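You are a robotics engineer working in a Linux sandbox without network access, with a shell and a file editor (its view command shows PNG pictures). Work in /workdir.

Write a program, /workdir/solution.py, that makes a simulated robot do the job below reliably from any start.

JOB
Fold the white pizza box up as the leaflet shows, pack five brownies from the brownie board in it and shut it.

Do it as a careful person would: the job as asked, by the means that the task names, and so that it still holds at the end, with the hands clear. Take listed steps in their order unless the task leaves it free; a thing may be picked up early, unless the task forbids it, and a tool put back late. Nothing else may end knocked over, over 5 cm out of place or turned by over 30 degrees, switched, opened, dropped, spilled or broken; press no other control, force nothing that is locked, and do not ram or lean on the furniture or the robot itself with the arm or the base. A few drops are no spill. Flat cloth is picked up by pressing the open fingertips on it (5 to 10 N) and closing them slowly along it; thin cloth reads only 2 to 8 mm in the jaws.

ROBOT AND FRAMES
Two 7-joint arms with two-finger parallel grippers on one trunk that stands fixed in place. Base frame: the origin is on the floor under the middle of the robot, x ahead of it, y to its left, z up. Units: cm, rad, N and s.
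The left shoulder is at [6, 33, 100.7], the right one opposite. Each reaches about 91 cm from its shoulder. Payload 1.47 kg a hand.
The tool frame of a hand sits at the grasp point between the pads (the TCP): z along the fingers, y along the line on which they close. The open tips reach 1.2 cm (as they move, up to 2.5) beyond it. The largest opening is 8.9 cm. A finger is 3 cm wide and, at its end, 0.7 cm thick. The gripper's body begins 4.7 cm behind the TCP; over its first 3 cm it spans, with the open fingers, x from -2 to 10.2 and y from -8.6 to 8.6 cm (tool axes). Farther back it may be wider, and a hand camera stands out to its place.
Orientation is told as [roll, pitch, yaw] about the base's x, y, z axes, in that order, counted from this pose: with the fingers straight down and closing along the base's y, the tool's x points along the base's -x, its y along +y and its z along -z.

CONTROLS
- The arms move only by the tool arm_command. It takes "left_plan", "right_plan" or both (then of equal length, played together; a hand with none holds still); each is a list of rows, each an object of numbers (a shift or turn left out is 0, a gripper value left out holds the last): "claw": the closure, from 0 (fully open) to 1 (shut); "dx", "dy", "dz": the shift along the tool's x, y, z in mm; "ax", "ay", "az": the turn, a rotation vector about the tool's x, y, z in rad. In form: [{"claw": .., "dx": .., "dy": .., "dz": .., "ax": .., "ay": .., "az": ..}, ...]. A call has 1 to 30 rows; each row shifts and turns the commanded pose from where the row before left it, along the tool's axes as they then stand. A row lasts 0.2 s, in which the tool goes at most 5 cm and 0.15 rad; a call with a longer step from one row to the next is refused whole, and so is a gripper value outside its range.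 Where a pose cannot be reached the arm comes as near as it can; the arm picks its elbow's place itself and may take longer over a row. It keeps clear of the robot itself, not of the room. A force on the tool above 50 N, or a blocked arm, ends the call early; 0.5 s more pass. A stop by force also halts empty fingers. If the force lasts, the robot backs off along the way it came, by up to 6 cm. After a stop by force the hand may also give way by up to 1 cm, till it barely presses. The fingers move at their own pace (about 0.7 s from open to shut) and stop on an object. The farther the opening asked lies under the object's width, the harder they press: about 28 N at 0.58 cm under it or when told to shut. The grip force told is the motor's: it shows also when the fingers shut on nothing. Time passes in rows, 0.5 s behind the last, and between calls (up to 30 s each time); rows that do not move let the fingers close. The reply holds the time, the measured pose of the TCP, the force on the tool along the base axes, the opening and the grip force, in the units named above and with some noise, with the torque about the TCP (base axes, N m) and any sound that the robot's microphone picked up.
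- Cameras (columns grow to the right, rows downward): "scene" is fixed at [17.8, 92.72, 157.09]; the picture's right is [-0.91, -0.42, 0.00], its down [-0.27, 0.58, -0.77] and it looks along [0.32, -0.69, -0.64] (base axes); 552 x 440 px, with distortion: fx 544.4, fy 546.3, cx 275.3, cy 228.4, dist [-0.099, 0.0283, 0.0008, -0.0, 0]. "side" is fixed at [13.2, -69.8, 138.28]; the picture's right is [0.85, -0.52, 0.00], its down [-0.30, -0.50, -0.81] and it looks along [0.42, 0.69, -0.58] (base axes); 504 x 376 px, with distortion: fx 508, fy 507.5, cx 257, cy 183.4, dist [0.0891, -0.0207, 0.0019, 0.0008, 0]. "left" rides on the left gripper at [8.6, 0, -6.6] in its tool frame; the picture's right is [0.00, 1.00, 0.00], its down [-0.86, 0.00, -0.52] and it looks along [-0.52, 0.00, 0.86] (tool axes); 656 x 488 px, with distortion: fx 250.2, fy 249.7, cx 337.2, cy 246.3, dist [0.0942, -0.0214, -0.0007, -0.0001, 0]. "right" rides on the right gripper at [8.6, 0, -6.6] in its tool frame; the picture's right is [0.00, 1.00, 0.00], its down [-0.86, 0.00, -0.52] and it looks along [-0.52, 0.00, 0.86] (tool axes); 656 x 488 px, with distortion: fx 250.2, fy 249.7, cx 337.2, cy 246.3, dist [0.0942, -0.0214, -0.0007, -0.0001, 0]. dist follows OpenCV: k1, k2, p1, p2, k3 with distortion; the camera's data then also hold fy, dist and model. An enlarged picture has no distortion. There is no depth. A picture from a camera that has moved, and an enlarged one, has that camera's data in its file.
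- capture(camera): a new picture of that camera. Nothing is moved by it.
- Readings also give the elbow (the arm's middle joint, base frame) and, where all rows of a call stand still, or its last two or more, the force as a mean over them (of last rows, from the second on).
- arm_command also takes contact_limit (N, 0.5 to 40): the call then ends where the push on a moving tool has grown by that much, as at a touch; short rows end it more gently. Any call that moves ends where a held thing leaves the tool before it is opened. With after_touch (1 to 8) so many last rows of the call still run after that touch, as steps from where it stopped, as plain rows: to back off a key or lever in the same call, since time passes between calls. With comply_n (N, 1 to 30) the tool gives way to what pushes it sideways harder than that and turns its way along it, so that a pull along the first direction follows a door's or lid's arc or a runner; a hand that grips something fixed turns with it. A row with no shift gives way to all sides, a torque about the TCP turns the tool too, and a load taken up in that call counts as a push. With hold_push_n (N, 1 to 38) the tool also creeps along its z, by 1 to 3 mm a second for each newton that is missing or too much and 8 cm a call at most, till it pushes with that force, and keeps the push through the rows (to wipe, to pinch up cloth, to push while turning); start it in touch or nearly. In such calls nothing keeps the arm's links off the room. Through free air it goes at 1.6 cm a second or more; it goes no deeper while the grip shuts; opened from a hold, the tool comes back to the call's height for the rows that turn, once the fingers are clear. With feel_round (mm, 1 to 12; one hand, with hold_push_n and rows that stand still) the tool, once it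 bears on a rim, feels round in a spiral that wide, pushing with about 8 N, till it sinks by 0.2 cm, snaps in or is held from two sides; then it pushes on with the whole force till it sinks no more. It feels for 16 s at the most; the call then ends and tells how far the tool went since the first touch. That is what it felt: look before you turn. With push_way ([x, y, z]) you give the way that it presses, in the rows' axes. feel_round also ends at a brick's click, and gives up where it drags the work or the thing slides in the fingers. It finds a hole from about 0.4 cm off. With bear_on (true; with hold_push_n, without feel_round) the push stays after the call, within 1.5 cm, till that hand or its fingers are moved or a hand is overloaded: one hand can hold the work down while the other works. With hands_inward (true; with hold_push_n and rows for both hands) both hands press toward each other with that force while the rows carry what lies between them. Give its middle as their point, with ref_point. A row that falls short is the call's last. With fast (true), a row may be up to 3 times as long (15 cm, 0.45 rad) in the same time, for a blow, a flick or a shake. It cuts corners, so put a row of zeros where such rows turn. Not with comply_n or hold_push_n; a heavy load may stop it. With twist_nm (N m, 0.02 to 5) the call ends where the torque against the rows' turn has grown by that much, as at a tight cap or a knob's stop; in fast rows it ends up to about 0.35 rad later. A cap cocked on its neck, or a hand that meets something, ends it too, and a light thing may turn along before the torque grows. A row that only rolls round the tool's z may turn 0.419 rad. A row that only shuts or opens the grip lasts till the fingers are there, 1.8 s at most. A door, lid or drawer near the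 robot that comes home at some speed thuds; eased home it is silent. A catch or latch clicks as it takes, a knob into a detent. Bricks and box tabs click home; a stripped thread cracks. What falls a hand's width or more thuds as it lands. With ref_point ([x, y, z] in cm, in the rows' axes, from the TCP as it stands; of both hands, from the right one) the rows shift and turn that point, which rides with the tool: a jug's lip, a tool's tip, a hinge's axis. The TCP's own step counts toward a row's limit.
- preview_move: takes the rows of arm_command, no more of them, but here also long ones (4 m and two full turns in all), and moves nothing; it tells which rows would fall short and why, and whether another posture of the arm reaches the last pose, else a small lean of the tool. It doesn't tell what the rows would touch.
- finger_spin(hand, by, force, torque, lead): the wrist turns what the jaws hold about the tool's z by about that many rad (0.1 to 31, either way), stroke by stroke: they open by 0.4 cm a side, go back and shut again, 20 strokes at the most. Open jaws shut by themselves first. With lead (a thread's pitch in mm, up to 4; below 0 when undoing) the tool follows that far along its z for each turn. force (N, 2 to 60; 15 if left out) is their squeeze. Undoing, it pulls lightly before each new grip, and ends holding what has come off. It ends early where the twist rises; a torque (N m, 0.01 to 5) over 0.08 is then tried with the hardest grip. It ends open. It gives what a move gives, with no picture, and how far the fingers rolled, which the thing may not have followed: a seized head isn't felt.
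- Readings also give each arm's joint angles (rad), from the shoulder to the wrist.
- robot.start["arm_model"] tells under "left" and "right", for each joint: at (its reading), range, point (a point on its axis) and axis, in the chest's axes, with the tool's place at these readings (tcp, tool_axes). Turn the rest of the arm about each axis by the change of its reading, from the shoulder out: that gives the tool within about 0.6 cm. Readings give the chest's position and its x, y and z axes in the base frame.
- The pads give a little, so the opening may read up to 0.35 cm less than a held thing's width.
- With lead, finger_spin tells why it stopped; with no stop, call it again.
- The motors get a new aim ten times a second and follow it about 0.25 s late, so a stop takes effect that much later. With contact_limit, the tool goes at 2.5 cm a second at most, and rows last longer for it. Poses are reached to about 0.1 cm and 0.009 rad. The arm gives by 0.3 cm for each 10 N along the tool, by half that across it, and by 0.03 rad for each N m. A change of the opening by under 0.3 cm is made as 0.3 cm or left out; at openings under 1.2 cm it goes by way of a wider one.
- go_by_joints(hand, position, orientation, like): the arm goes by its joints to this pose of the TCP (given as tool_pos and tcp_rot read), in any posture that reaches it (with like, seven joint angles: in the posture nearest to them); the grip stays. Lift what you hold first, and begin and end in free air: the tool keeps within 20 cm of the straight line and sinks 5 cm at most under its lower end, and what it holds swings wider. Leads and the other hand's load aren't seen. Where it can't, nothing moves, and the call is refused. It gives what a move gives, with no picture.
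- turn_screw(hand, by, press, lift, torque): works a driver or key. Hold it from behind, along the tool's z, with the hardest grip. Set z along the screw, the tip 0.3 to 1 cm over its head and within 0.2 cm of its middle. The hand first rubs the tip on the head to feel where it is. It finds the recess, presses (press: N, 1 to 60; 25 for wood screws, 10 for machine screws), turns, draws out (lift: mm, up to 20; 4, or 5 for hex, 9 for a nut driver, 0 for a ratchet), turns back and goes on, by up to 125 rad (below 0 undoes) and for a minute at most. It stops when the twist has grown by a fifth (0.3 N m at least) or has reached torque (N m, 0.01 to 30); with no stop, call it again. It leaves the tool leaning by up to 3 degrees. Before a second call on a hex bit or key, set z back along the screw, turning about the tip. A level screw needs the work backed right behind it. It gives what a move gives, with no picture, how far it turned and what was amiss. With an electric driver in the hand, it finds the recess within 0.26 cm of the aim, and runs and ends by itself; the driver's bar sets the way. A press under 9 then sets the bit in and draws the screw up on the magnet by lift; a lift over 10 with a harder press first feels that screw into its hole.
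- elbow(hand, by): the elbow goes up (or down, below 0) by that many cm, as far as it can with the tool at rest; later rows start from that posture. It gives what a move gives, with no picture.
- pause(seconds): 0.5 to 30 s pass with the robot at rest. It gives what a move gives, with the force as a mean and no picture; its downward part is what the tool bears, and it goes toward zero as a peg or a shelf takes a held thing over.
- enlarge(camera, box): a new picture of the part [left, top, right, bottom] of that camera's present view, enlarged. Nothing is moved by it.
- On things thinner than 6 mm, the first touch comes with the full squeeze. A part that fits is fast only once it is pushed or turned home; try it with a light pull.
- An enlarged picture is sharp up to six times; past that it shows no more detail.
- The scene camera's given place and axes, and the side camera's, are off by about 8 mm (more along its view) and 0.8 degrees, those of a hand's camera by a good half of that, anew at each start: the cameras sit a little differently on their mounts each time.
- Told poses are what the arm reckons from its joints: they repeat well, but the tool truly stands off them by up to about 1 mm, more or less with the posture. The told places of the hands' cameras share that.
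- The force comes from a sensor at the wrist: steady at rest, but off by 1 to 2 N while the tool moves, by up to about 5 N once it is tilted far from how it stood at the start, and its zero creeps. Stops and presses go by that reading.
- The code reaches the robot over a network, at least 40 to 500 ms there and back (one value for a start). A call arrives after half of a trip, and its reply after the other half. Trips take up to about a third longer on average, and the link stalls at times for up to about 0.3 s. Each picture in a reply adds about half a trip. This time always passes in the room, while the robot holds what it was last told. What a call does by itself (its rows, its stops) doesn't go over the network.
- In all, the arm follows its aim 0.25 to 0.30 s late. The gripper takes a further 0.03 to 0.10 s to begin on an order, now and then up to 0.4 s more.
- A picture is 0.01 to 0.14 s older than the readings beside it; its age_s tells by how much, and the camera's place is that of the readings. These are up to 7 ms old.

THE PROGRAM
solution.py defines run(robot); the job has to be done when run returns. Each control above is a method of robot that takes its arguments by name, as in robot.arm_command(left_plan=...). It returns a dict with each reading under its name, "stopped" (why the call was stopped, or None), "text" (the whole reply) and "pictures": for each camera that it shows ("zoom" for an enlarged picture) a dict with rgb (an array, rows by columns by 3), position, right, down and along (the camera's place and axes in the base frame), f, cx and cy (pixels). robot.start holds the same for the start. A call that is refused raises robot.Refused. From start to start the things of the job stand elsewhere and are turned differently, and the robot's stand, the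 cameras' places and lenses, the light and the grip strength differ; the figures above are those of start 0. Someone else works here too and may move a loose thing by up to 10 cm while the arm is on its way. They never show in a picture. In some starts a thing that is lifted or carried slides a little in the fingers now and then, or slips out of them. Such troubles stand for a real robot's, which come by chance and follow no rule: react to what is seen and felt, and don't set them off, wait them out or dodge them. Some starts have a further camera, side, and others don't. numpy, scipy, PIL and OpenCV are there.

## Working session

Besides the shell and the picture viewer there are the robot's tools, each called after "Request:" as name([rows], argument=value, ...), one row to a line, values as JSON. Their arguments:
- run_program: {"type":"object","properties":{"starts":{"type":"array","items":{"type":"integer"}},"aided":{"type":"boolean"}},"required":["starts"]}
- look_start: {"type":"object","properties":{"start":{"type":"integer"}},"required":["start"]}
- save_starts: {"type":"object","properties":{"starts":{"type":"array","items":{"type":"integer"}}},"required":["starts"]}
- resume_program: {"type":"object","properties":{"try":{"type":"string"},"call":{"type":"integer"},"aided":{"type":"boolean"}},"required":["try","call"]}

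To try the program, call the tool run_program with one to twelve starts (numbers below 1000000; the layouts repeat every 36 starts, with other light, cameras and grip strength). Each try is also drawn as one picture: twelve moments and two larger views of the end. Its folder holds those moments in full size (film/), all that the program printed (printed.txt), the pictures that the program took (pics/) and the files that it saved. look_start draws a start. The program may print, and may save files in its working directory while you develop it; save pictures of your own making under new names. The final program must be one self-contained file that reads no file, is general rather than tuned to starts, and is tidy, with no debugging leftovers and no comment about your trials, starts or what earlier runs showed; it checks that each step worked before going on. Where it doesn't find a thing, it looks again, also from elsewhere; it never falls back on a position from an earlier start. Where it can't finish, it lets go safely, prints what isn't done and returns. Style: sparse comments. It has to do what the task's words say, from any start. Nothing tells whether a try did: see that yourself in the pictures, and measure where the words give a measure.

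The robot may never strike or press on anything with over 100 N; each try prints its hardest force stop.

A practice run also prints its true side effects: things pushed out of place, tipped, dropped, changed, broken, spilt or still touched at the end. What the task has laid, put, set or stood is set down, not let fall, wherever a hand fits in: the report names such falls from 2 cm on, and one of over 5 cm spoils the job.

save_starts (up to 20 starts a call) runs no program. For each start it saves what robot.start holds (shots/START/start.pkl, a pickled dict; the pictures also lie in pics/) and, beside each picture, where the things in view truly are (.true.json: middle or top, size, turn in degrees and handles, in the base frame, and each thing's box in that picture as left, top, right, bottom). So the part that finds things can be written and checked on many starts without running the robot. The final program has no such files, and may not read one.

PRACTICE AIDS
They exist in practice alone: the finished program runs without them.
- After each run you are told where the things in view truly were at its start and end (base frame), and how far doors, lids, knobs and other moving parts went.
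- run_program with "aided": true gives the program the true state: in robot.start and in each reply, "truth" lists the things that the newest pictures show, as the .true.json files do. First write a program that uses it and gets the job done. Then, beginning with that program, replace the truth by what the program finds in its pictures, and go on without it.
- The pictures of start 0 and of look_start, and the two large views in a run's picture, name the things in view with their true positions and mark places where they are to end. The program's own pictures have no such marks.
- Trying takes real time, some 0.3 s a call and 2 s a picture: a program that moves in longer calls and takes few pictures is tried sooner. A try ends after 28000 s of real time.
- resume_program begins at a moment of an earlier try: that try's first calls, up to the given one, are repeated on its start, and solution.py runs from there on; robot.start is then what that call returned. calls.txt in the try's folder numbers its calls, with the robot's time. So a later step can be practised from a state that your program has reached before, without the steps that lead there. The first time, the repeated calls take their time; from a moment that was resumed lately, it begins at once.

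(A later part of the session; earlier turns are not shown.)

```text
truly, parts that move: white pizza box left side turns from 90 (shut) to 0 (open) degrees: -0 at the start, -0 to 142.1 on the way, 89.6 at the end; white pizza box left front ear turns from 90 (shut) to 0 (open) degrees: 0 at the start, -16.3 to 149.1 on the way, 89.6 at the end; white pizza box left back ear turns from 90 (shut) to 0 (open) degrees: -0 at the start, -16.3 to 152.8 on the way, 89.7 at the end; white pizza box front wall turns from 90 (shut) to 0 (open) degrees: 0 at the start, 0 to 90.6 on the way, 89.5 at the end; white pizza box back wall turns from 90 (shut) to 0 (open) degrees: -0.1 at the start, -0.4 to 90.5 on the way, 87.7 at the end; white pizza box wall top turns from 90 (shut) to 0 (open) degrees: 0 at the start, 0 to 97.1 on the way, 81.8 at the end; white pizza box inner wall turns from 90 (shut) to 0 (open) degrees: 0 at the start, -0.3 to 107.1 on the way, 97.4 at the end; white pizza box right side turns from 90 (shut) to 0 (open) degrees: -0 at the start, -0 to 137.8 on the way, 89.9 at the end
pack a brownie: the brownie is not in the fingers
The box is folded, holds five brownies and is shut.

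start 192: the program ran to its end; ended at 753 s after 394 calls; force stops 0; side effects: none; picture: runs/109_start192/film.png
truly, at the start (base frame, cm): white pizza box middle [54.1, -1.5, 74.2], turned 1.0 degrees; brownie middle [54.0, -29.5, 76.0], turned -101.0 degrees; white pizza box inside top [54.1, -1.3, 74.3], turned 1.0 degrees; brownie middle [55.8, -22.4, 76.2], turned -108.0 degrees; brownie middle [45.8, -27.5, 76.1], turned -99.0 degrees; brownie middle [47.5, -20.4, 76.2], turned -106.0 degrees; brownie middle [63.1, -28.0, 76.1], turned -104.0 degrees; white pizza box left back ear middle [42.1, 10.4, 74.1], turned to 0.0 degrees (shut 90.0, open 0.0); white pizza box left side middle [42.4, -1.8, 74.2], turned to 0.0 degrees (shut 90.0, open 0.0); brownie board middle [54.9, -25.9, 74.7], turned -104.0 degrees; white pizza box back wall middle [53.8, 10.7, 74.2], turned to 0.0 degrees (shut 90.0, open 0.0); white pizza box left lid wing middle [42.8, 22.5, 74.1], turned to 0.0 degrees (shut 90.0, open 0.0); white pizza box inner wall middle [54.6, -19.5, 74.2], turned to -0.0 degrees (shut 90.0, open 0.0); white pizza box left front ear middle [42.7, -14.0, 74.2], turned to -0.0 degrees (shut 90.0, open 0.0); white pizza box lid middle [53.5, 22.4, 74.2], turned to 0.0 degrees (shut 90.0, open 0.0); white pizza box wall top middle [54.5, -16.6, 74.2], turned to -0.0 degrees (shut 90.0, open 0.0)
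truly, at the end (base frame, cm): white pizza box middle [49.0, 0.9, 74.1], turned 0.0 degrees; brownie middle [48.9, 1.3, 75.2], turned -90.0 degrees; white pizza box inside top [49.0, 1.0, 74.3], turned 0.0 degrees; brownie middle [54.0, 4.5, 75.2], turned -90.0 degrees; brownie middle [54.0, -2.1, 75.2], turned -180.0 degrees; brownie middle [43.7, 4.7, 75.2], turned -90.0 degrees; brownie middle [43.8, -2.2, 75.2], turned -90.0 degrees; white pizza box wall top middle [49.0, -8.5, 79.3], turned to 81.7 degrees (shut 90.0, open 0.0); white pizza box front wall middle [49.0, -8.8, 76.7], turned to 89.5 degrees (shut 90.0, open 0.0); white pizza box inner wall middle [49.0, -8.1, 76.8], turned to 97.4 degrees (shut 90.0, open 0.0); white pizza box right front ear middle [55.3, -8.5, 76.7], turned to 89.6 degrees (shut 90.0, open 0.0); white pizza box lid flap middle [49.0, -7.8, 76.5], turned to 88.0 degrees (shut 90.0, open 0.0); white pizza box back wall middle [49.0, 10.5, 76.7], turned to 89.8 degrees (shut 90.0, open 0.0); white pizza box right back ear middle [55.4, 10.2, 76.7], turned to 89.7 degrees (shut 90.0, open 0.0); white pizza box left front ear middle [42.8, -8.5, 76.7], turned to 89.6 degrees (shut 90.0, open 0.0); white pizza box left back ear middle [42.7, 10.2, 76.7], turned to 89.6 degrees (shut 90.0, open 0.0)
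truly, parts that move: white pizza box left back ear turns from 90 (shut) to 0 (open) degrees: 0 at the start, -15.7 to 153.9 on the way, 89.6 at the end; white pizza box left side turns from 90 (shut) to 0 (open) degrees: 0 at the start, 0 to 141.9 on the way, 89.4 at the end; white pizza box back wall turns from 90 (shut) to 0 (open) degrees: 0 at the start, -0.3 to 90.5 on the way, 89.8 at the end; white pizza box left lid wing turns from 90 (shut) to 0 (open) degrees: 0 at the start, 0 to 160.3 on the way, 93.6 at the end; white pizza box inner wall turns from 90 (shut) to 0 (open) degrees: -0 at the start, -0.2 to 108.1 on the way, 97.4 at the end; white pizza box left front ear turns from 90 (shut) to 0 (open) degrees: -0 at the start, -15.7 to 148.5 on the way, 89.6 at the end; white pizza box lid turns from 90 (shut) to 0 (open) degrees: 0 at the start, -1.3 to 92.3 on the way, 92.3 at the end; white pizza box wall top turns from 90 (shut) to 0 (open) degrees: -0 at the start, -0 to 96.8 on the way, 81.7 at the end
The box is folded, holds five brownies and is shut.

start 193: the program ran to its end; ended at 860 s after 416 calls; force stops 0; side effects: none; picture: runs/109_start193/film.png
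truly, at the start (base frame, cm): white pizza box middle [64.8, -1.0, 74.2], turned -3.0 degrees; brownie middle [64.7, -25.4, 76.1], turned 71.0 degrees; white pizza box inside top [64.8, -0.9, 74.3], turned -3.0 degrees; brownie middle [79.5, -34.5, 76.0], turned 69.0 degrees; brownie middle [74.0, -24.7, 76.1], turned 73.0 degrees; brownie middle [71.5, -31.7, 76.0], turned 67.0 degrees; brownie middle [82.0, -27.5, 76.1], turned 76.0 degrees; white pizza box left side middle [53.1, -0.5, 74.2], turned to -0.0 degrees (shut 90.0, open 0.0); white pizza box left back ear middle [53.6, 11.7, 74.2], turned to 0.0 degrees (shut 90.0, open 0.0); white pizza box left front ear middle [52.5, -12.7, 74.2], turned to -0.0 degrees (shut 90.0, open 0.0); white pizza box back wall middle [65.3, 11.2, 74.2], turned to 0.0 degrees (shut 90.0, open 0.0); white pizza box left lid wing middle [55.2, 23.7, 74.2], turned to 0.0 degrees (shut 90.0, open 0.0); white pizza box front wall middle [64.2, -13.2, 74.2], turned to 0.0 degrees (shut 90.0, open 0.0); white pizza box wall top middle [64.1, -16.1, 74.2], turned to -0.0 degrees (shut 90.0, open 0.0); white pizza box inner wall middle [63.9, -19.0, 74.1], turned to -0.0 degrees (shut 90.0, open 0.0); white pizza box lid middle [65.9, 22.9, 74.2], turned to 0.0 degrees (shut 90.0, open 0.0)
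truly, at the end (base frame, cm): white pizza box middle [56.0, 0.9, 74.1], turned 0.0 degrees; brownie middle [61.2, 4.7, 75.2], turned 90.0 degrees; white pizza box inside top [56.0, 1.1, 74.3], turned 0.0 degrees; brownie middle [61.2, -2.1, 75.2], turned 90.0 degrees; brownie middle [56.1, 1.4, 75.2], turned 89.0 degrees; brownie middle [51.1, 4.7, 75.2], turned 90.0 degrees; brownie middle [51.0, -2.0, 75.2], turned 89.0 degrees; white pizza box wall top middle [55.9, -8.4, 79.3], turned to 82.0 degrees (shut 90.0, open 0.0); white pizza box front wall middle [55.9, -8.7, 76.7], turned to 89.5 degrees (shut 90.0, open 0.0); white pizza box right front ear middle [62.2, -8.4, 76.7], turned to 89.6 degrees (shut 90.0, open 0.0); white pizza box inner wall middle [55.9, -8.0, 76.8], turned to 97.2 degrees (shut 90.0, open 0.0); white pizza box lid flap middle [55.9, -7.6, 76.5], turned to 85.4 degrees (shut 90.0, open 0.0); white pizza box back wall middle [56.0, 10.7, 76.7], turned to 87.7 degrees (shut 90.0, open 0.0); white pizza box right back ear middle [62.3, 10.3, 76.7], turned to 89.5 degrees (shut 90.0, open 0.0); white pizza box left front ear middle [49.7, -8.4, 76.7], turned to 89.6 degrees (shut 90.0, open 0.0); white pizza box left back ear middle [49.7, 10.3, 76.7], turned to 89.6 degrees (shut 90.0, open 0.0)
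truly, parts that move: white pizza box left side turns from 90 (shut) to 0 (open) degrees: -0 at the start, -0 to 141.6 on the way, 89.6 at the end; white pizza box left back ear turns from 90 (shut) to 0 (open) degrees: 0 at the start, -14.6 to 155.8 on the way, 89.6 at the end; white pizza box left front ear turns from 90 (shut) to 0 (open) degrees: -0 at the start, -14.6 to 149.7 on the way, 89.6 at the end; white pizza box back wall turns from 90 (shut) to 0 (open) degrees: 0 at the start, -0.9 to 90.5 on the way, 87.7 at the end; white pizza box left lid wing turns from 90 (shut) to 0 (open) degrees: 0 at the start, 0 to 157.4 on the way, 92 at the end; white pizza box front wall turns from 90 (shut) to 0 (open) degrees: 0 at the start, 0 to 90.7 on the way, 89.5 at the end; white pizza box wall top turns from 90 (shut) to 0 (open) degrees: -0 at the start, -0 to 96.7 on the way, 82 at the end; white pizza box inner wall turns from 90 (shut) to 0 (open) degrees: -0 at the start, -0.2 to 108.2 on the way, 97.2 at the end
pack a brownie: stopped in row 2 (right hand): the arm was blocked (forearm on something outside)
pack a brownie: stopped in row 8 (right hand): the arm was blocked (forearm on something outside)
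The box is folded, holds five brownies and is shut.

start 194: the program ran to its end; ended at 767 s after 379 calls; force stops 0; side effects: none; picture: runs/109_start194/film.png
truly, at the start (base frame, cm): white pizza box middle [55.3, -6.7, 74.2], turned -1.0 degrees; brownie middle [71.7, -37.4, 76.0], turned -113.0 degrees; white pizza box inside top [55.3, -6.6, 74.3], turned -1.0 degrees; brownie middle [65.3, -30.8, 76.1], turned -116.0 degrees; brownie middle [57.4, -27.6, 76.2], turned -115.0 degrees; brownie middle [54.6, -34.3, 76.1], turned -107.0 degrees; brownie middle [62.4, -37.6, 76.0], turned -110.0 degrees; white pizza box inner wall middle [55.0, -24.7, 74.1], turned to -0.0 degrees (shut 90.0, open 0.0); brownie board middle [63.8, -34.2, 74.7], turned -113.0 degrees; white pizza box left side middle [43.5, -6.6, 74.2], turned to -0.0 degrees (shut 90.0, open 0.0); white pizza box left back ear middle [43.8, 5.6, 74.2], turned to 0.0 degrees (shut 90.0, open 0.0); white pizza box wall top middle [55.0, -21.9, 74.2], turned to -0.0 degrees (shut 90.0, open 0.0); white pizza box left front ear middle [43.4, -18.8, 74.2], turned to -0.0 degrees (shut 90.0, open 0.0); white pizza box back wall middle [55.5, 5.5, 74.2], turned to 0.0 degrees (shut 90.0, open 0.0); white pizza box front wall middle [55.1, -19.0, 74.2], turned to 0.0 degrees (shut 90.0, open 0.0); white pizza box left lid wing middle [44.9, 17.7, 74.2], turned to 0.0 degrees (shut 90.0, open 0.0)
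truly, at the end (base frame, cm): white pizza box middle [49.4, 0.7, 74.1], turned -1.0 degrees; brownie middle [54.5, 4.5, 75.2], turned -91.0 degrees; white pizza box inside top [49.4, 0.9, 74.3], turned -1.0 degrees; brownie middle [54.4, -2.3, 75.2], turned -91.0 degrees; brownie middle [49.4, 1.1, 75.2], turned -91.0 degrees; brownie middle [44.6, 4.6, 75.2], turned -91.0 degrees; brownie middle [44.4, -2.2, 75.2], turned -91.0 degrees; white pizza box wall top middle [49.3, -8.6, 79.3], turned to 82.0 degrees (shut 90.0, open 0.0); white pizza box front wall middle [49.3, -8.9, 76.7], turned to 89.5 degrees (shut 90.0, open 0.0); white pizza box inner wall middle [49.3, -8.2, 76.8], turned to 97.2 degrees (shut 90.0, open 0.0); white pizza box right front ear middle [55.6, -8.7, 76.7], turned to 89.6 degrees (shut 90.0, open 0.0); white pizza box lid flap middle [49.3, -7.9, 76.5], turned to 87.8 degrees (shut 90.0, open 0.0); white pizza box back wall middle [49.6, 10.4, 76.7], turned to 89.7 degrees (shut 90.0, open 0.0); white pizza box right back ear middle [55.9, 10.0, 76.7], turned to 89.6 degrees (shut 90.0, open 0.0); white pizza box left front ear middle [43.1, -8.5, 76.7], turned to 89.6 degrees (shut 90.0, open 0.0); white pizza box left back ear middle [43.2, 10.2, 76.7], turned to 89.6 degrees (shut 90.0, open 0.0)
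truly, parts that move: white pizza box inner wall turns from 90 (shut) to 0 (open) degrees: -0 at the start, -0.3 to 108.4 on the way, 97.2 at the end; white pizza box left side turns from 90 (shut) to 0 (open) degrees: -0 at the start, -0 to 141 on the way, 89.4 at the end; white pizza box left back ear turns from 90 (shut) to 0 (open) degrees: 0 at the start, -13.3 to 155.9 on the way, 89.6 at the end; white pizza box wall top turns from 90 (shut) to 0 (open) degrees: -0 at the start, -0 to 96.8 on the way, 82 at the end; white pizza box left front ear turns from 90 (shut) to 0 (open) degrees: -0 at the start, -13.3 to 147.9 on the way, 89.6 at the end; white pizza box back wall turns from 90 (shut) to 0 (open) degrees: 0 at the start, -0.4 to 90.5 on the way, 89.7 at the end; white pizza box front wall turns from 90 (shut) to 0 (open) degrees: 0 at the start, -0.1 to 90.5 on the way, 89.5 at the end; white pizza box left lid wing turns from 90 (shut) to 0 (open) degrees: 0 at the start, 0 to 158.8 on the way, 92.8 at the end
The box is folded, holds five brownies and is shut.

start 195: the program ran to its end; ended at 678 s after 363 calls; force stops 0; side effects: none; picture: runs/109_start195/film.png
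truly, at the start (base frame, cm): white pizza box middle [58.3, 2.5, 74.1], turned -8.0 degrees; brownie middle [79.0, -31.3, 75.9], turned -88.0 degrees; white pizza box inside top [58.4, 2.7, 74.3], turned -8.0 degrees; brownie middle [70.3, -27.9, 75.9], turned -92.0 degrees; brownie middle [61.8, -28.2, 75.9], turned -90.0 degrees; brownie middle [62.1, -35.6, 75.9], turned -83.0 degrees; brownie middle [70.6, -35.3, 75.9], turned -85.0 degrees; white pizza box left side middle [46.7, 4.1, 74.1], turned to 0.0 degrees (shut 90.0, open 0.0); white pizza box left back ear middle [48.4, 16.2, 74.1], turned to 0.0 degrees (shut 90.0, open 0.0); white pizza box left front ear middle [45.1, -8.0, 74.1], turned to -0.0 degrees (shut 90.0, open 0.0); white pizza box back wall middle [60.0, 14.7, 74.1], turned to -0.0 degrees (shut 90.0, open 0.0); white pizza box inner wall middle [55.9, -15.2, 74.1], turned to 0.0 degrees (shut 90.0, open 0.0); white pizza box front wall middle [56.7, -9.6, 74.1], turned to -0.0 degrees (shut 90.0, open 0.0); brownie board middle [70.5, -31.6, 74.5], turned -88.0 degrees; white pizza box wall top middle [56.3, -12.4, 74.1], turned to -0.0 degrees (shut 90.0, open 0.0); white pizza box left lid wing middle [51.0, 28.0, 74.1], turned to 0.0 degrees (shut 90.0, open 0.0)
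truly, at the end (base frame, cm): white pizza box middle [53.2, 0.9, 74.1], turned -1.0 degrees; brownie middle [58.3, 4.4, 75.2], turned -90.0 degrees; white pizza box inside top [53.2, 1.1, 74.3], turned -1.0 degrees; brownie middle [58.3, -2.4, 75.2], turned -90.0 degrees; brownie middle [53.3, 1.2, 75.2], turned -90.0 degrees; brownie middle [48.0, 4.6, 75.2], turned -90.0 degrees; brownie middle [48.0, -2.0, 75.2], turned -90.0 degrees; white pizza box wall top middle [53.1, -8.4, 79.3], turned to 81.7 degrees (shut 90.0, open 0.0); white pizza box front wall middle [53.1, -8.8, 76.7], turned to 89.5 degrees (shut 90.0, open 0.0); white pizza box right front ear middle [59.3, -8.5, 76.7], turned to 89.6 degrees (shut 90.0, open 0.0); white pizza box inner wall middle [53.1, -8.1, 76.8], turned to 97.5 degrees (shut 90.0, open 0.0); white pizza box back wall middle [53.3, 10.6, 76.7], turned to 88.6 degrees (shut 90.0, open 0.0); white pizza box right back ear middle [59.6, 10.2, 76.7], turned to 89.5 degrees (shut 90.0, open 0.0); white pizza box lid flap middle [53.1, -7.6, 76.5], turned to 86.5 degrees (shut 90.0, open 0.0); white pizza box left front ear middle [46.8, -8.4, 76.7], turned to 89.6 degrees (shut 90.0, open 0.0); white pizza box left back ear middle [47.0, 10.3, 76.7], turned to 89.5 degrees (shut 90.0, open 0.0)
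truly, parts that move: white pizza box left side turns from 90 (shut) to 0 (open) degrees: 0 at the start, 0 to 142.6 on the way, 89.5 at the end; white pizza box left back ear turns from 90 (shut) to 0 (open) degrees: 0 at the start, -17.7 to 154 on the way, 89.5 at the end; white pizza box left front ear turns from 90 (shut) to 0 (open) degrees: -0 at the start, -17.7 to 148.3 on the way, 89.6 at the end; white pizza box back wall turns from 90 (shut) to 0 (open) degrees: -0 at the start, -0.8 to 90.5 on the way, 88.6 at the end; white pizza box inner wall turns from 90 (shut) to 0 (open) degrees: 0 at the start, 0 to 108.3 on the way, 97.5 at the end; white pizza box front wall turns from 90 (shut) to 0 (open) degrees: -0 at the start, -0 to 90.8 on the way, 89.5 at the end; white pizza box wall top turns from 90 (shut) to 0 (open) degrees: -0 at the start, -0 to 97.1 on the way, 81.7 at the end; white pizza box left lid wing turns from 90 (shut) to 0 (open) degrees: 0 at the start, 0 to 159.5 on the way, 93 at the end
The box is folded, holds five brownies and is shut.

start 196: the program ran to its end; ended at 668 s after 385 calls; force stops 0; side effects: none; picture: runs/109_start196/film.png
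truly, at the start (base frame, cm): white pizza box middle [56.7, 7.8, 74.1], turned 11.0 degrees; brownie middle [43.5, -28.6, 75.9], turned -83.0 degrees; white pizza box inside top [56.7, 8.0, 74.3], turned 11.0 degrees; brownie middle [60.9, -29.7, 75.9], turned -81.0 degrees; brownie middle [44.7, -35.9, 75.9], turned -76.0 degrees; brownie middle [51.9, -27.3, 75.9], turned -85.0 degrees; brownie middle [53.1, -34.6, 75.9], turned -79.0 degrees; white pizza box left side middle [45.2, 5.6, 74.1], turned to 0.0 degrees (shut 90.0, open 0.0); white pizza box left front ear middle [47.5, -6.4, 74.1], turned to -0.0 degrees (shut 90.0, open 0.0); white pizza box left back ear middle [42.9, 17.6, 74.1], turned to 0.0 degrees (shut 90.0, open 0.0); white pizza box front wall middle [59.0, -4.2, 74.1], turned to -0.0 degrees (shut 90.0, open 0.0); white pizza box wall top middle [59.5, -7.0, 74.1], turned to -0.0 degrees (shut 90.0, open 0.0); white pizza box back wall middle [54.4, 19.8, 74.1], turned to -0.0 degrees (shut 90.0, open 0.0); brownie board middle [52.5, -31.0, 74.5], turned -81.0 degrees; white pizza box inner wall middle [60.0, -9.8, 74.1], turned to 0.0 degrees (shut 90.0, open 0.0); white pizza box right side middle [68.2, 10.0, 74.1], turned to 0.0 degrees (shut 90.0, open 0.0)
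truly, at the end (base frame, cm): white pizza box middle [51.2, 0.7, 74.1], turned -2.0 degrees; brownie middle [56.3, 4.4, 75.2], turned -92.0 degrees; white pizza box inside top [51.2, 0.9, 74.3], turned -2.0 degrees; brownie middle [56.1, -2.5, 75.2], turned -92.0 degrees; brownie middle [51.2, 1.1, 75.2], turned -92.0 degrees; brownie middle [46.3, 4.6, 75.2], turned -92.0 degrees; brownie middle [46.1, -2.1, 75.2], turned -92.0 degrees; white pizza box wall top middle [50.9, -8.6, 79.3], turned to 82.6 degrees (shut 90.0, open 0.0); white pizza box front wall middle [50.9, -9.0, 76.7], turned to 89.5 degrees (shut 90.0, open 0.0); white pizza box right front ear middle [57.2, -8.8, 76.7], turned to 89.6 degrees (shut 90.0, open 0.0); white pizza box inner wall middle [50.9, -8.2, 76.8], turned to 96.5 degrees (shut 90.0, open 0.0); white pizza box lid flap middle [51.0, -7.8, 76.5], turned to 85.4 degrees (shut 90.0, open 0.0); white pizza box back wall middle [51.6, 10.5, 76.7], turned to 87.7 degrees (shut 90.0, open 0.0); white pizza box right back ear middle [57.8, 9.9, 76.7], turned to 89.5 degrees (shut 90.0, open 0.0); white pizza box left front ear middle [44.7, -8.4, 76.7], turned to 89.6 degrees (shut 90.0, open 0.0); white pizza box left back ear middle [45.2, 10.3, 76.7], turned to 89.7 degrees (shut 90.0, open 0.0)
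truly, parts that move: white pizza box left side turns from 90 (shut) to 0 (open) degrees: 0 at the start, 0 to 142.1 on the way, 89.6 at the end; white pizza box left front ear turns from 90 (shut) to 0 (open) degrees: -0 at the start, -16.4 to 148.5 on the way, 89.6 at the end; white pizza box left back ear turns from 90 (shut) to 0 (open) degrees: 0 at the start, -16.3 to 155.3 on the way, 89.7 at the end; white pizza box front wall turns from 90 (shut) to 0 (open) degrees: -0 at the start, -0 to 90.5 on the way, 89.5 at the end; white pizza box wall top turns from 90 (shut) to 0 (open) degrees: -0 at the start, -0 to 97.1 on the way, 82.6 at the end; white pizza box back wall turns from 90 (shut) to 0 (open) degrees: -0 at the start, -0.3 to 90.5 on the way, 87.7 at the end; white pizza box inner wall turns from 90 (shut) to 0 (open) degrees: 0 at the start, -0.2 to 107.6 on the way, 96.5 at the end; white pizza box right side turns from 90 (shut) to 0 (open) degrees: 0 at the start, 0 to 138.9 on the way, 89.6 at the end
The box is folded, holds five brownies and is shut.

start 197: the program ran to its end; ended at 670 s after 386 calls; force stops 0; side effects: none; picture: runs/109_start197/film.png
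truly, at the start (base frame, cm): white pizza box middle [62.3, 9.7, 74.2], turned 24.0 degrees; brownie middle [57.8, -24.1, 75.9], turned -85.0 degrees; white pizza box inside top [62.2, 9.8, 74.3], turned 24.0 degrees; brownie middle [57.8, -16.7, 75.9], turned -93.0 degrees; brownie middle [66.3, -24.2, 75.9], turned -88.0 degrees; brownie middle [74.8, -20.6, 75.9], turned -91.0 degrees; brownie middle [66.3, -16.8, 75.9], turned -94.0 degrees; white pizza box left back ear middle [46.6, 16.1, 74.2], turned to -0.0 degrees (shut 90.0, open 0.0); white pizza box left side middle [51.6, 4.9, 74.2], turned to -0.0 degrees (shut 90.0, open 0.0); white pizza box back wall middle [57.3, 20.9, 74.2], turned to -0.1 degrees (shut 90.0, open 0.0); white pizza box left lid wing middle [42.6, 27.5, 74.1], turned to 0.0 degrees (shut 90.0, open 0.0); white pizza box left front ear middle [56.6, -6.3, 74.2], turned to 0.0 degrees (shut 90.0, open 0.0); white pizza box lid middle [52.6, 31.6, 74.1], turned to 0.1 degrees (shut 90.0, open 0.0); white pizza box front wall middle [67.3, -1.5, 74.2], turned to 0.0 degrees (shut 90.0, open 0.0); white pizza box right back ear middle [68.0, 25.6, 74.2], turned to -0.0 degrees (shut 90.0, open 0.0); white pizza box wall top middle [68.4, -4.1, 74.2], turned to 0.0 degrees (shut 90.0, open 0.0)
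truly, at the end (base frame, cm): white pizza box middle [49.5, 1.0, 74.1], turned 1.0 degrees; brownie middle [54.2, 4.7, 75.2], turned -89.0 degrees; white pizza box inside top [49.5, 1.1, 74.3], turned 1.0 degrees; brownie middle [54.4, -2.0, 75.2], turned -89.0 degrees; brownie middle [49.3, 1.3, 75.2], turned -89.0 degrees; brownie middle [44.1, 4.6, 75.2], turned -89.0 degrees; brownie middle [44.3, -2.1, 75.2], turned -89.0 degrees; white pizza box wall top middle [49.6, -8.4, 79.3], turned to 81.9 degrees (shut 90.0, open 0.0); white pizza box front wall middle [49.6, -8.7, 76.7], turned to 89.5 degrees (shut 90.0, open 0.0); white pizza box right front ear middle [55.8, -8.3, 76.7], turned to 89.6 degrees (shut 90.0, open 0.0); white pizza box inner wall middle [49.6, -8.0, 76.8], turned to 97.2 degrees (shut 90.0, open 0.0); white pizza box lid flap middle [49.6, -7.7, 76.5], turned to 88.0 degrees (shut 90.0, open 0.0); white pizza box back wall middle [49.3, 10.6, 76.7], turned to 89.8 degrees (shut 90.0, open 0.0); white pizza box right back ear middle [55.7, 10.4, 76.7], turned to 90.0 degrees (shut 90.0, open 0.0); white pizza box left front ear middle [43.3, -8.5, 76.7], turned to 89.6 degrees (shut 90.0, open 0.0); white pizza box left back ear middle [43.0, 10.2, 76.7], turned to 89.6 degrees (shut 90.0, open 0.0)
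truly, parts that move: white pizza box left back ear turns from 90 (shut) to 0 (open) degrees: -0 at the start, -14 to 152 on the way, 89.6 at the end; white pizza box left side turns from 90 (shut) to 0 (open) degrees: -0 at the start, -0 to 141.3 on the way, 89.4 at the end; white pizza box back wall turns from 90 (shut) to 0 (open) degrees: -0.1 at the start, -0.4 to 90.5 on the way, 89.8 at the end; white pizza box left lid wing turns from 90 (shut) to 0 (open) degrees: 0 at the start, 0 to 159.3 on the way, 92.7 at the end; white pizza box left front ear turns from 90 (shut) to 0 (open) degrees: 0 at the start, -14 to 151.4 on the way, 89.6 at the end; white pizza box lid turns from 90 (shut) to 0 (open) degrees: 0.1 at the start, -1.3 to 92.2 on the way, 92.2 at the end; white pizza box front wall turns from 90 (shut) to 0 (open) degrees: 0 at the start, 0 to 90.7 on the way, 89.5 at the end; white pizza box right back ear turns from 90 (shut) to 0 (open) degrees: -0 at the start, -6.9 to 156.2 on the way, 90 at the end
The box is folded, holds five brownies and is shut.

start 198: the program ran to its end; ended at 701 s after 374 calls; force stops 0; side effects: none; picture: runs/109_start198/film.png
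truly, at the start (base frame, cm): white pizza box middle [63.3, 3.9, 74.2], turned -16.0 degrees; brownie middle [69.3, -26.1, 75.9], turned -109.0 degrees; white pizza box inside top [63.3, 4.0, 74.3], turned -16.0 degrees; brownie middle [61.1, -23.9, 75.9], turned -107.0 degrees; brownie middle [67.4, -33.3, 75.9], turned -103.0 degrees; brownie middle [59.2, -31.0, 75.9], turned -100.0 degrees; brownie middle [76.6, -31.9, 75.9], turned -105.0 degrees; white pizza box left side middle [52.0, 7.2, 74.2], turned to -0.0 degrees (shut 90.0, open 0.0); white pizza box left front ear middle [48.6, -4.6, 74.2], turned to 0.0 degrees (shut 90.0, open 0.0); white pizza box left back ear middle [55.5, 18.9, 74.2], turned to -0.0 degrees (shut 90.0, open 0.0); brownie board middle [68.4, -29.7, 74.5], turned -105.0 degrees; white pizza box front wall middle [59.8, -7.9, 74.2], turned to 0.0 degrees (shut 90.0, open 0.0); white pizza box back wall middle [66.7, 15.6, 74.2], turned to -0.1 degrees (shut 90.0, open 0.0); white pizza box wall top middle [59.0, -10.6, 74.2], turned to 0.0 degrees (shut 90.0, open 0.0); white pizza box inner wall middle [58.2, -13.3, 74.1], turned to 0.0 degrees (shut 90.0, open 0.0); white pizza box left lid wing middle [59.8, 30.2, 74.1], turned to 0.0 degrees (shut 90.0, open 0.0)
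truly, at the end (base frame, cm): white pizza box middle [53.3, 0.7, 74.1], turned -1.0 degrees; brownie middle [58.6, 4.4, 75.2], turned -91.0 degrees; white pizza box inside top [53.3, 0.9, 74.3], turned -1.0 degrees; brownie middle [58.1, -2.3, 75.2], turned -92.0 degrees; brownie middle [48.1, 4.6, 75.2], turned -91.0 degrees; brownie middle [48.1, -2.2, 75.2], turned -91.0 degrees; white pizza box wall top middle [53.1, -8.7, 79.3], turned to 81.7 degrees (shut 90.0, open 0.0); white pizza box front wall middle [53.1, -9.0, 76.7], turned to 89.5 degrees (shut 90.0, open 0.0); white pizza box inner wall middle [53.1, -8.3, 76.8], turned to 97.4 degrees (shut 90.0, open 0.0); white pizza box right front ear middle [59.3, -8.8, 76.7], turned to 89.6 degrees (shut 90.0, open 0.0); white pizza box lid flap middle [53.1, -7.9, 76.5], turned to 88.1 degrees (shut 90.0, open 0.0); white pizza box back wall middle [53.5, 10.4, 76.7], turned to 90.0 degrees (shut 90.0, open 0.0); white pizza box right back ear middle [59.8, 9.9, 76.7], turned to 89.6 degrees (shut 90.0, open 0.0); white pizza box left front ear middle [46.8, -8.5, 76.7], turned to 89.6 degrees (shut 90.0, open 0.0); white pizza box left back ear middle [47.2, 10.2, 76.7], turned to 89.6 degrees (shut 90.0, open 0.0); white pizza box lid middle [53.3, 1.2, 78.9], turned to 92.1 degrees (shut 90.0, open 0.0)
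truly, parts that move: white pizza box left side turns from 90 (shut) to 0 (open) degrees: -0 at the start, -0 to 141.9 on the way, 89.4 at the end; white pizza box left front ear turns from 90 (shut) to 0 (open) degrees: 0 at the start, -15.6 to 149.6 on the way, 89.6 at the end; white pizza box left back ear turns from 90 (shut) to 0 (open) degrees: -0 at the start, -15.5 to 153.8 on the way, 89.6 at the end; white pizza box front wall turns from 90 (shut) to 0 (open) degrees: 0 at the start, 0 to 90.7 on the way, 89.5 at the end; white pizza box back wall turns from 90 (shut) to 0 (open) degrees: -0.1 at the start, -0.7 to 90.5 on the way, 90 at the end; white pizza box wall top turns from 90 (shut) to 0 (open) degrees: 0 at the start, 0 to 96.3 on the way, 81.7 at the end; white pizza box inner wall turns from 90 (shut) to 0 (open) degrees: 0 at the start, -0.1 to 108.1 on the way, 97.4 at the end; white pizza box left lid wing turns from 90 (shut) to 0 (open) degrees: 0 at the start, 0 to 158.2 on the way, 91.9 at the end
The box is folded, holds five brownies and is shut.

start 199: the program ran to its end; ended at 640 s after 362 calls; force stops 0; side effects: none; picture: runs/109_start199/film.png
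truly, at the start (base frame, cm): white pizza box middle [63.3, 17.9, 74.2], turned 5.0 degrees; brownie middle [62.4, -17.5, 75.9], turned 108.0 degrees; white pizza box inside top [63.3, 18.1, 74.3], turned 5.0 degrees; brownie middle [72.6, -22.3, 75.9], turned 104.0 degrees; brownie middle [70.6, -15.2, 75.9], turned 111.0 degrees; brownie middle [55.3, -23.4, 75.9], turned 106.0 degrees; brownie middle [64.4, -24.6, 75.9], turned 102.0 degrees; brownie board middle [63.4, -21.1, 74.5], turned 106.0 degrees; white pizza box left side middle [51.6, 16.9, 74.2], turned to 0.0 degrees (shut 90.0, open 0.0); white pizza box left front ear middle [52.7, 4.7, 74.2], turned to -0.0 degrees (shut 90.0, open 0.0); white pizza box left back ear middle [50.6, 29.0, 74.2], turned to 0.0 degrees (shut 90.0, open 0.0); white pizza box front wall middle [64.4, 5.7, 74.2], turned to -0.0 degrees (shut 90.0, open 0.0); white pizza box back wall middle [62.2, 30.1, 74.2], turned to 0.0 degrees (shut 90.0, open 0.0); white pizza box wall top middle [64.6, 2.8, 74.2], turned to 0.0 degrees (shut 90.0, open 0.0); white pizza box left lid wing middle [50.5, 41.1, 74.2], turned to 0.0 degrees (shut 90.0, open 0.0); white pizza box inner wall middle [64.9, 0.0, 74.2], turned to 0.0 degrees (shut 90.0, open 0.0)
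truly, at the end (base frame, cm): white pizza box middle [53.3, 3.1, 74.1], turned -1.0 degrees; brownie middle [58.4, 6.9, 75.2], turned 90.0 degrees; white pizza box inside top [53.3, 3.3, 74.3], turned -1.0 degrees; brownie middle [58.4, 0.2, 75.2], turned 89.0 degrees; brownie middle [53.3, 3.5, 75.2], turned 89.0 degrees; brownie middle [48.3, 7.0, 75.2], turned 89.0 degrees; brownie middle [48.2, 0.3, 75.2], turned 90.0 degrees; white pizza box wall top middle [53.2, -6.2, 79.3], turned to 81.8 degrees (shut 90.0, open 0.0); white pizza box front wall middle [53.2, -6.5, 76.7], turned to 89.5 degrees (shut 90.0, open 0.0); white pizza box inner wall middle [53.2, -5.8, 76.8], turned to 97.3 degrees (shut 90.0, open 0.0); white pizza box right front ear middle [59.4, -6.3, 76.7], turned to 89.6 degrees (shut 90.0, open 0.0); white pizza box lid flap middle [53.2, -5.5, 76.5], turned to 88.0 degrees (shut 90.0, open 0.0); white pizza box back wall middle [53.4, 12.8, 76.7], turned to 89.8 degrees (shut 90.0, open 0.0); white pizza box right back ear middle [59.7, 12.4, 76.7], turned to 89.6 degrees (shut 90.0, open 0.0); white pizza box left front ear middle [46.9, -6.1, 76.7], turned to 89.6 degrees (shut 90.0, open 0.0); white pizza box left back ear middle [47.0, 12.5, 76.7], turned to 89.6 degrees (shut 90.0, open 0.0)
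truly, parts that move: white pizza box left side turns from 90 (shut) to 0 (open) degrees: 0 at the start, 0 to 140.9 on the way, 89.4 at the end; white pizza box left front ear turns from 90 (shut) to 0 (open) degrees: -0 at the start, -13.1 to 146.9 on the way, 89.6 at the end; white pizza box left back ear turns from 90 (shut) to 0 (open) degrees: 0 at the start, -13.1 to 156.3 on the way, 89.6 at the end; white pizza box front wall turns from 90 (shut) to 0 (open) degrees: -0 at the start, -0 to 90.7 on the way, 89.5 at the end; white pizza box back wall turns from 90 (shut) to 0 (open) degrees: 0 at the start, -0.4 to 90.5 on the way, 89.8 at the end; white pizza box wall top turns from 90 (shut) to 0 (open) degrees: 0 at the start, 0 to 96.7 on the way, 81.8 at the end; white pizza box left lid wing turns from 90 (shut) to 0 (open) degrees: 0 at the start, 0 to 158.7 on the way, 92.2 at the end; white pizza box inner wall turns from 90 (shut) to 0 (open) degrees: 0 at the start, 0 to 107.6 on the way, 97.3 at the end
The box is folded, holds five brownies and is shut.

start 200: the program ran to its end; ended at 777 s after 366 calls; force stops 0; side effects: none; picture: runs/109_start200/film.png
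truly, at the start (base frame, cm): white pizza box middle [61.0, -10.7, 74.2], turned 7.0 degrees; brownie middle [75.6, -36.5, 76.1], turned -93.0 degrees; white pizza box inside top [61.0, -10.5, 74.3], turned 7.0 degrees; brownie middle [67.8, -28.5, 76.2], turned -98.0 degrees; brownie middle [76.3, -29.2, 76.2], turned -99.0 degrees; brownie middle [84.4, -33.6, 76.0], turned -95.0 degrees; brownie middle [67.1, -35.7, 76.2], turned -90.0 degrees; white pizza box left front ear middle [50.7, -24.2, 74.2], turned to -0.0 degrees (shut 90.0, open 0.0); white pizza box left side middle [49.3, -12.0, 74.2], turned to -0.0 degrees (shut 90.0, open 0.0); white pizza box left back ear middle [48.0, 0.1, 74.2], turned to -0.0 degrees (shut 90.0, open 0.0); white pizza box left lid wing middle [47.6, 12.2, 74.2], turned to -0.0 degrees (shut 90.0, open 0.0); white pizza box back wall middle [59.6, 1.5, 74.2], turned to 0.0 degrees (shut 90.0, open 0.0); white pizza box lid middle [58.3, 13.1, 74.2], turned to 0.0 degrees (shut 90.0, open 0.0); white pizza box front wall middle [62.4, -22.8, 74.2], turned to 0.0 degrees (shut 90.0, open 0.0); white pizza box wall top middle [62.7, -25.7, 74.2], turned to -0.0 degrees (shut 90.0, open 0.0); white pizza box inner wall middle [63.0, -28.5, 74.2], turned to -0.0 degrees (shut 90.0, open 0.0)
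truly, at the end (base frame, cm): white pizza box middle [53.2, 1.4, 74.1], turned -1.0 degrees; brownie middle [58.0, 5.1, 75.2], turned -90.0 degrees; white pizza box inside top [53.2, 1.6, 74.3], turned -1.0 degrees; brownie middle [57.9, -1.7, 75.2], turned -91.0 degrees; brownie middle [52.9, 1.7, 75.2], turned -90.0 degrees; brownie middle [48.0, 5.3, 75.2], turned -90.0 degrees; brownie middle [47.9, -1.3, 75.2], turned -90.0 degrees; white pizza box wall top middle [53.1, -7.9, 79.3], turned to 82.1 degrees (shut 90.0, open 0.0); white pizza box front wall middle [53.1, -8.2, 76.7], turned to 89.5 degrees (shut 90.0, open 0.0); white pizza box inner wall middle [53.1, -7.5, 76.8], turned to 97.0 degrees (shut 90.0, open 0.0); white pizza box right front ear middle [59.4, -8.0, 76.7], turned to 89.6 degrees (shut 90.0, open 0.0); white pizza box lid flap middle [53.1, -7.1, 76.5], turned to 85.5 degrees (shut 90.0, open 0.0); white pizza box back wall middle [53.3, 11.2, 76.7], turned to 87.7 degrees (shut 90.0, open 0.0); white pizza box right back ear middle [59.6, 10.7, 76.7], turned to 89.4 degrees (shut 90.0, open 0.0); white pizza box left front ear middle [46.9, -7.8, 76.7], turned to 89.6 degrees (shut 90.0, open 0.0); white pizza box left back ear middle [47.0, 10.8, 76.7], turned to 89.8 degrees (shut 90.0, open 0.0)
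truly, parts that move: white pizza box left front ear turns from 90 (shut) to 0 (open) degrees: -0 at the start, -16 to 148 on the way, 89.6 at the end; white pizza box left side turns from 90 (shut) to 0 (open) degrees: -0 at the start, -0 to 141.9 on the way, 89.6 at the end; white pizza box left back ear turns from 90 (shut) to 0 (open) degrees: -0 at the start, -16 to 154.2 on the way, 89.8 at the end; white pizza box left lid wing turns from 90 (shut) to 0 (open) degrees: -0 at the start, -0 to 158.5 on the way, 92.7 at the end; white pizza box back wall turns from 90 (shut) to 0 (open) degrees: 0 at the start, -0.6 to 90.5 on the way, 87.7 at the end; white pizza box lid turns from 90 (shut) to 0 (open) degrees: 0 at the start, -1.2 to 94.3 on the way, 94.3 at the end; white pizza box front wall turns from 90 (shut) to 0 (open) degrees: 0 at the start, 0 to 90.6 on the way, 89.5 at the end; white pizza box wall top turns from 90 (shut) to 0 (open) degrees: -0 at the start, -0 to 97.1 on the way, 82.1 at the end
The box is folded, holds five brownies and is shut.
```

```bash
cd /workdir && ./V 109; cat runs/109_start193/printed.txt; sed -n 310,375p runs/109_start193/calls.txt | cut -c1-160; ls runs/109_start193/pics | grep png | tail -45 | tr '\n' ' '
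```

```text
pack a brownie: stopped in row 2 (right hand): the arm was blocked (forearm on something outside)
pack a brownie: stopped in row 8 (right hand): the arm was blocked (forearm on something outside)
The box is folded, holds five brownies and is shut.
310 665.2 s arm_command
311 665.6 s capture
312 667.9 s arm_command
313 668.3 s capture
314 673.4 s arm_command
315 675.0 s arm_command
316 675.4 s capture
317 678.0 s arm_command
318 678.4 s capture
319 682.0 s arm_command
320 684.1 s arm_command
321 685.5 s arm_command
322 686.8 s arm_command
323 689.9 s arm_command
324 691.4 s arm_command
325 692.8 s arm_command
326 694.7 s arm_command
327 696.3 s arm_command
328 697.8 s arm_command
329 699.5 s arm_command
330 699.9 s capture
331 702.8 s arm_command
332 703.1 s capture
333 705.3 s arm_command
334 705.7 s capture
335 710.9 s arm_command
336 713.3 s arm_command
337 713.6 s capture
338 716.0 s arm_command
339 716.5 s capture
340 719.6 s arm_command
341 722.0 s arm_command
342 723.1 s arm_command
343 724.5 s arm_command
344 727.1 s arm_command
345 728.6 s arm_command
346 730.1 s arm_command
347 732.1 s arm_command
348 733.7 s arm_command
349 735.8 s arm_command
350 737.4 s arm_command
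351 737.8 s capture
352 741.0 s arm_command
353 741.4 s capture
354 743.8 s arm_command
355 744.1 s capture
356 748.3 s arm_command
357 750.6 s arm_command
358 751.0 s capture
359 753.3 s arm_command
360 753.7 s capture
361 756.9 s arm_command
362 759.0 s arm_command
363 760.2 s arm_command
364 761.5 s arm_command
365 764.4 s arm_command
366 765.9 s arm_command
367 767.6 s arm_command
368 769.7 s arm_command
369 771.2 s arm_command
370 772.6 s arm_command
371 774.2 s arm_command
372 774.6 s capture
373 777.6 s arm_command
374 778.0 s capture
375 780.5 s arm_command
251_left.png 252_right.png 275_left.png 276_right.png 290_left.png 291_right.png 293_right.png 297_right.png 299_right.png 302_right.png 304_right.png 321_right.png 323_right.png 325_right.png 328_right.png 333_right.png 338_right.png 340_right.png 342_right.png 345_right.png 350_right.png 352_right.png 357_right.png 359_right.png 361_right.png 364_right.png 366_right.png 379_right.png 381_right.png 383_right.png 386_right.png 388_right.png 401_right.png 403_right.png 405_right.png 408_right.png 410_right.png 423_right.png 425_right.png 427_right.png 430_right.png 432_right.png 445_right.png 468_left.png 469_right.png 
```

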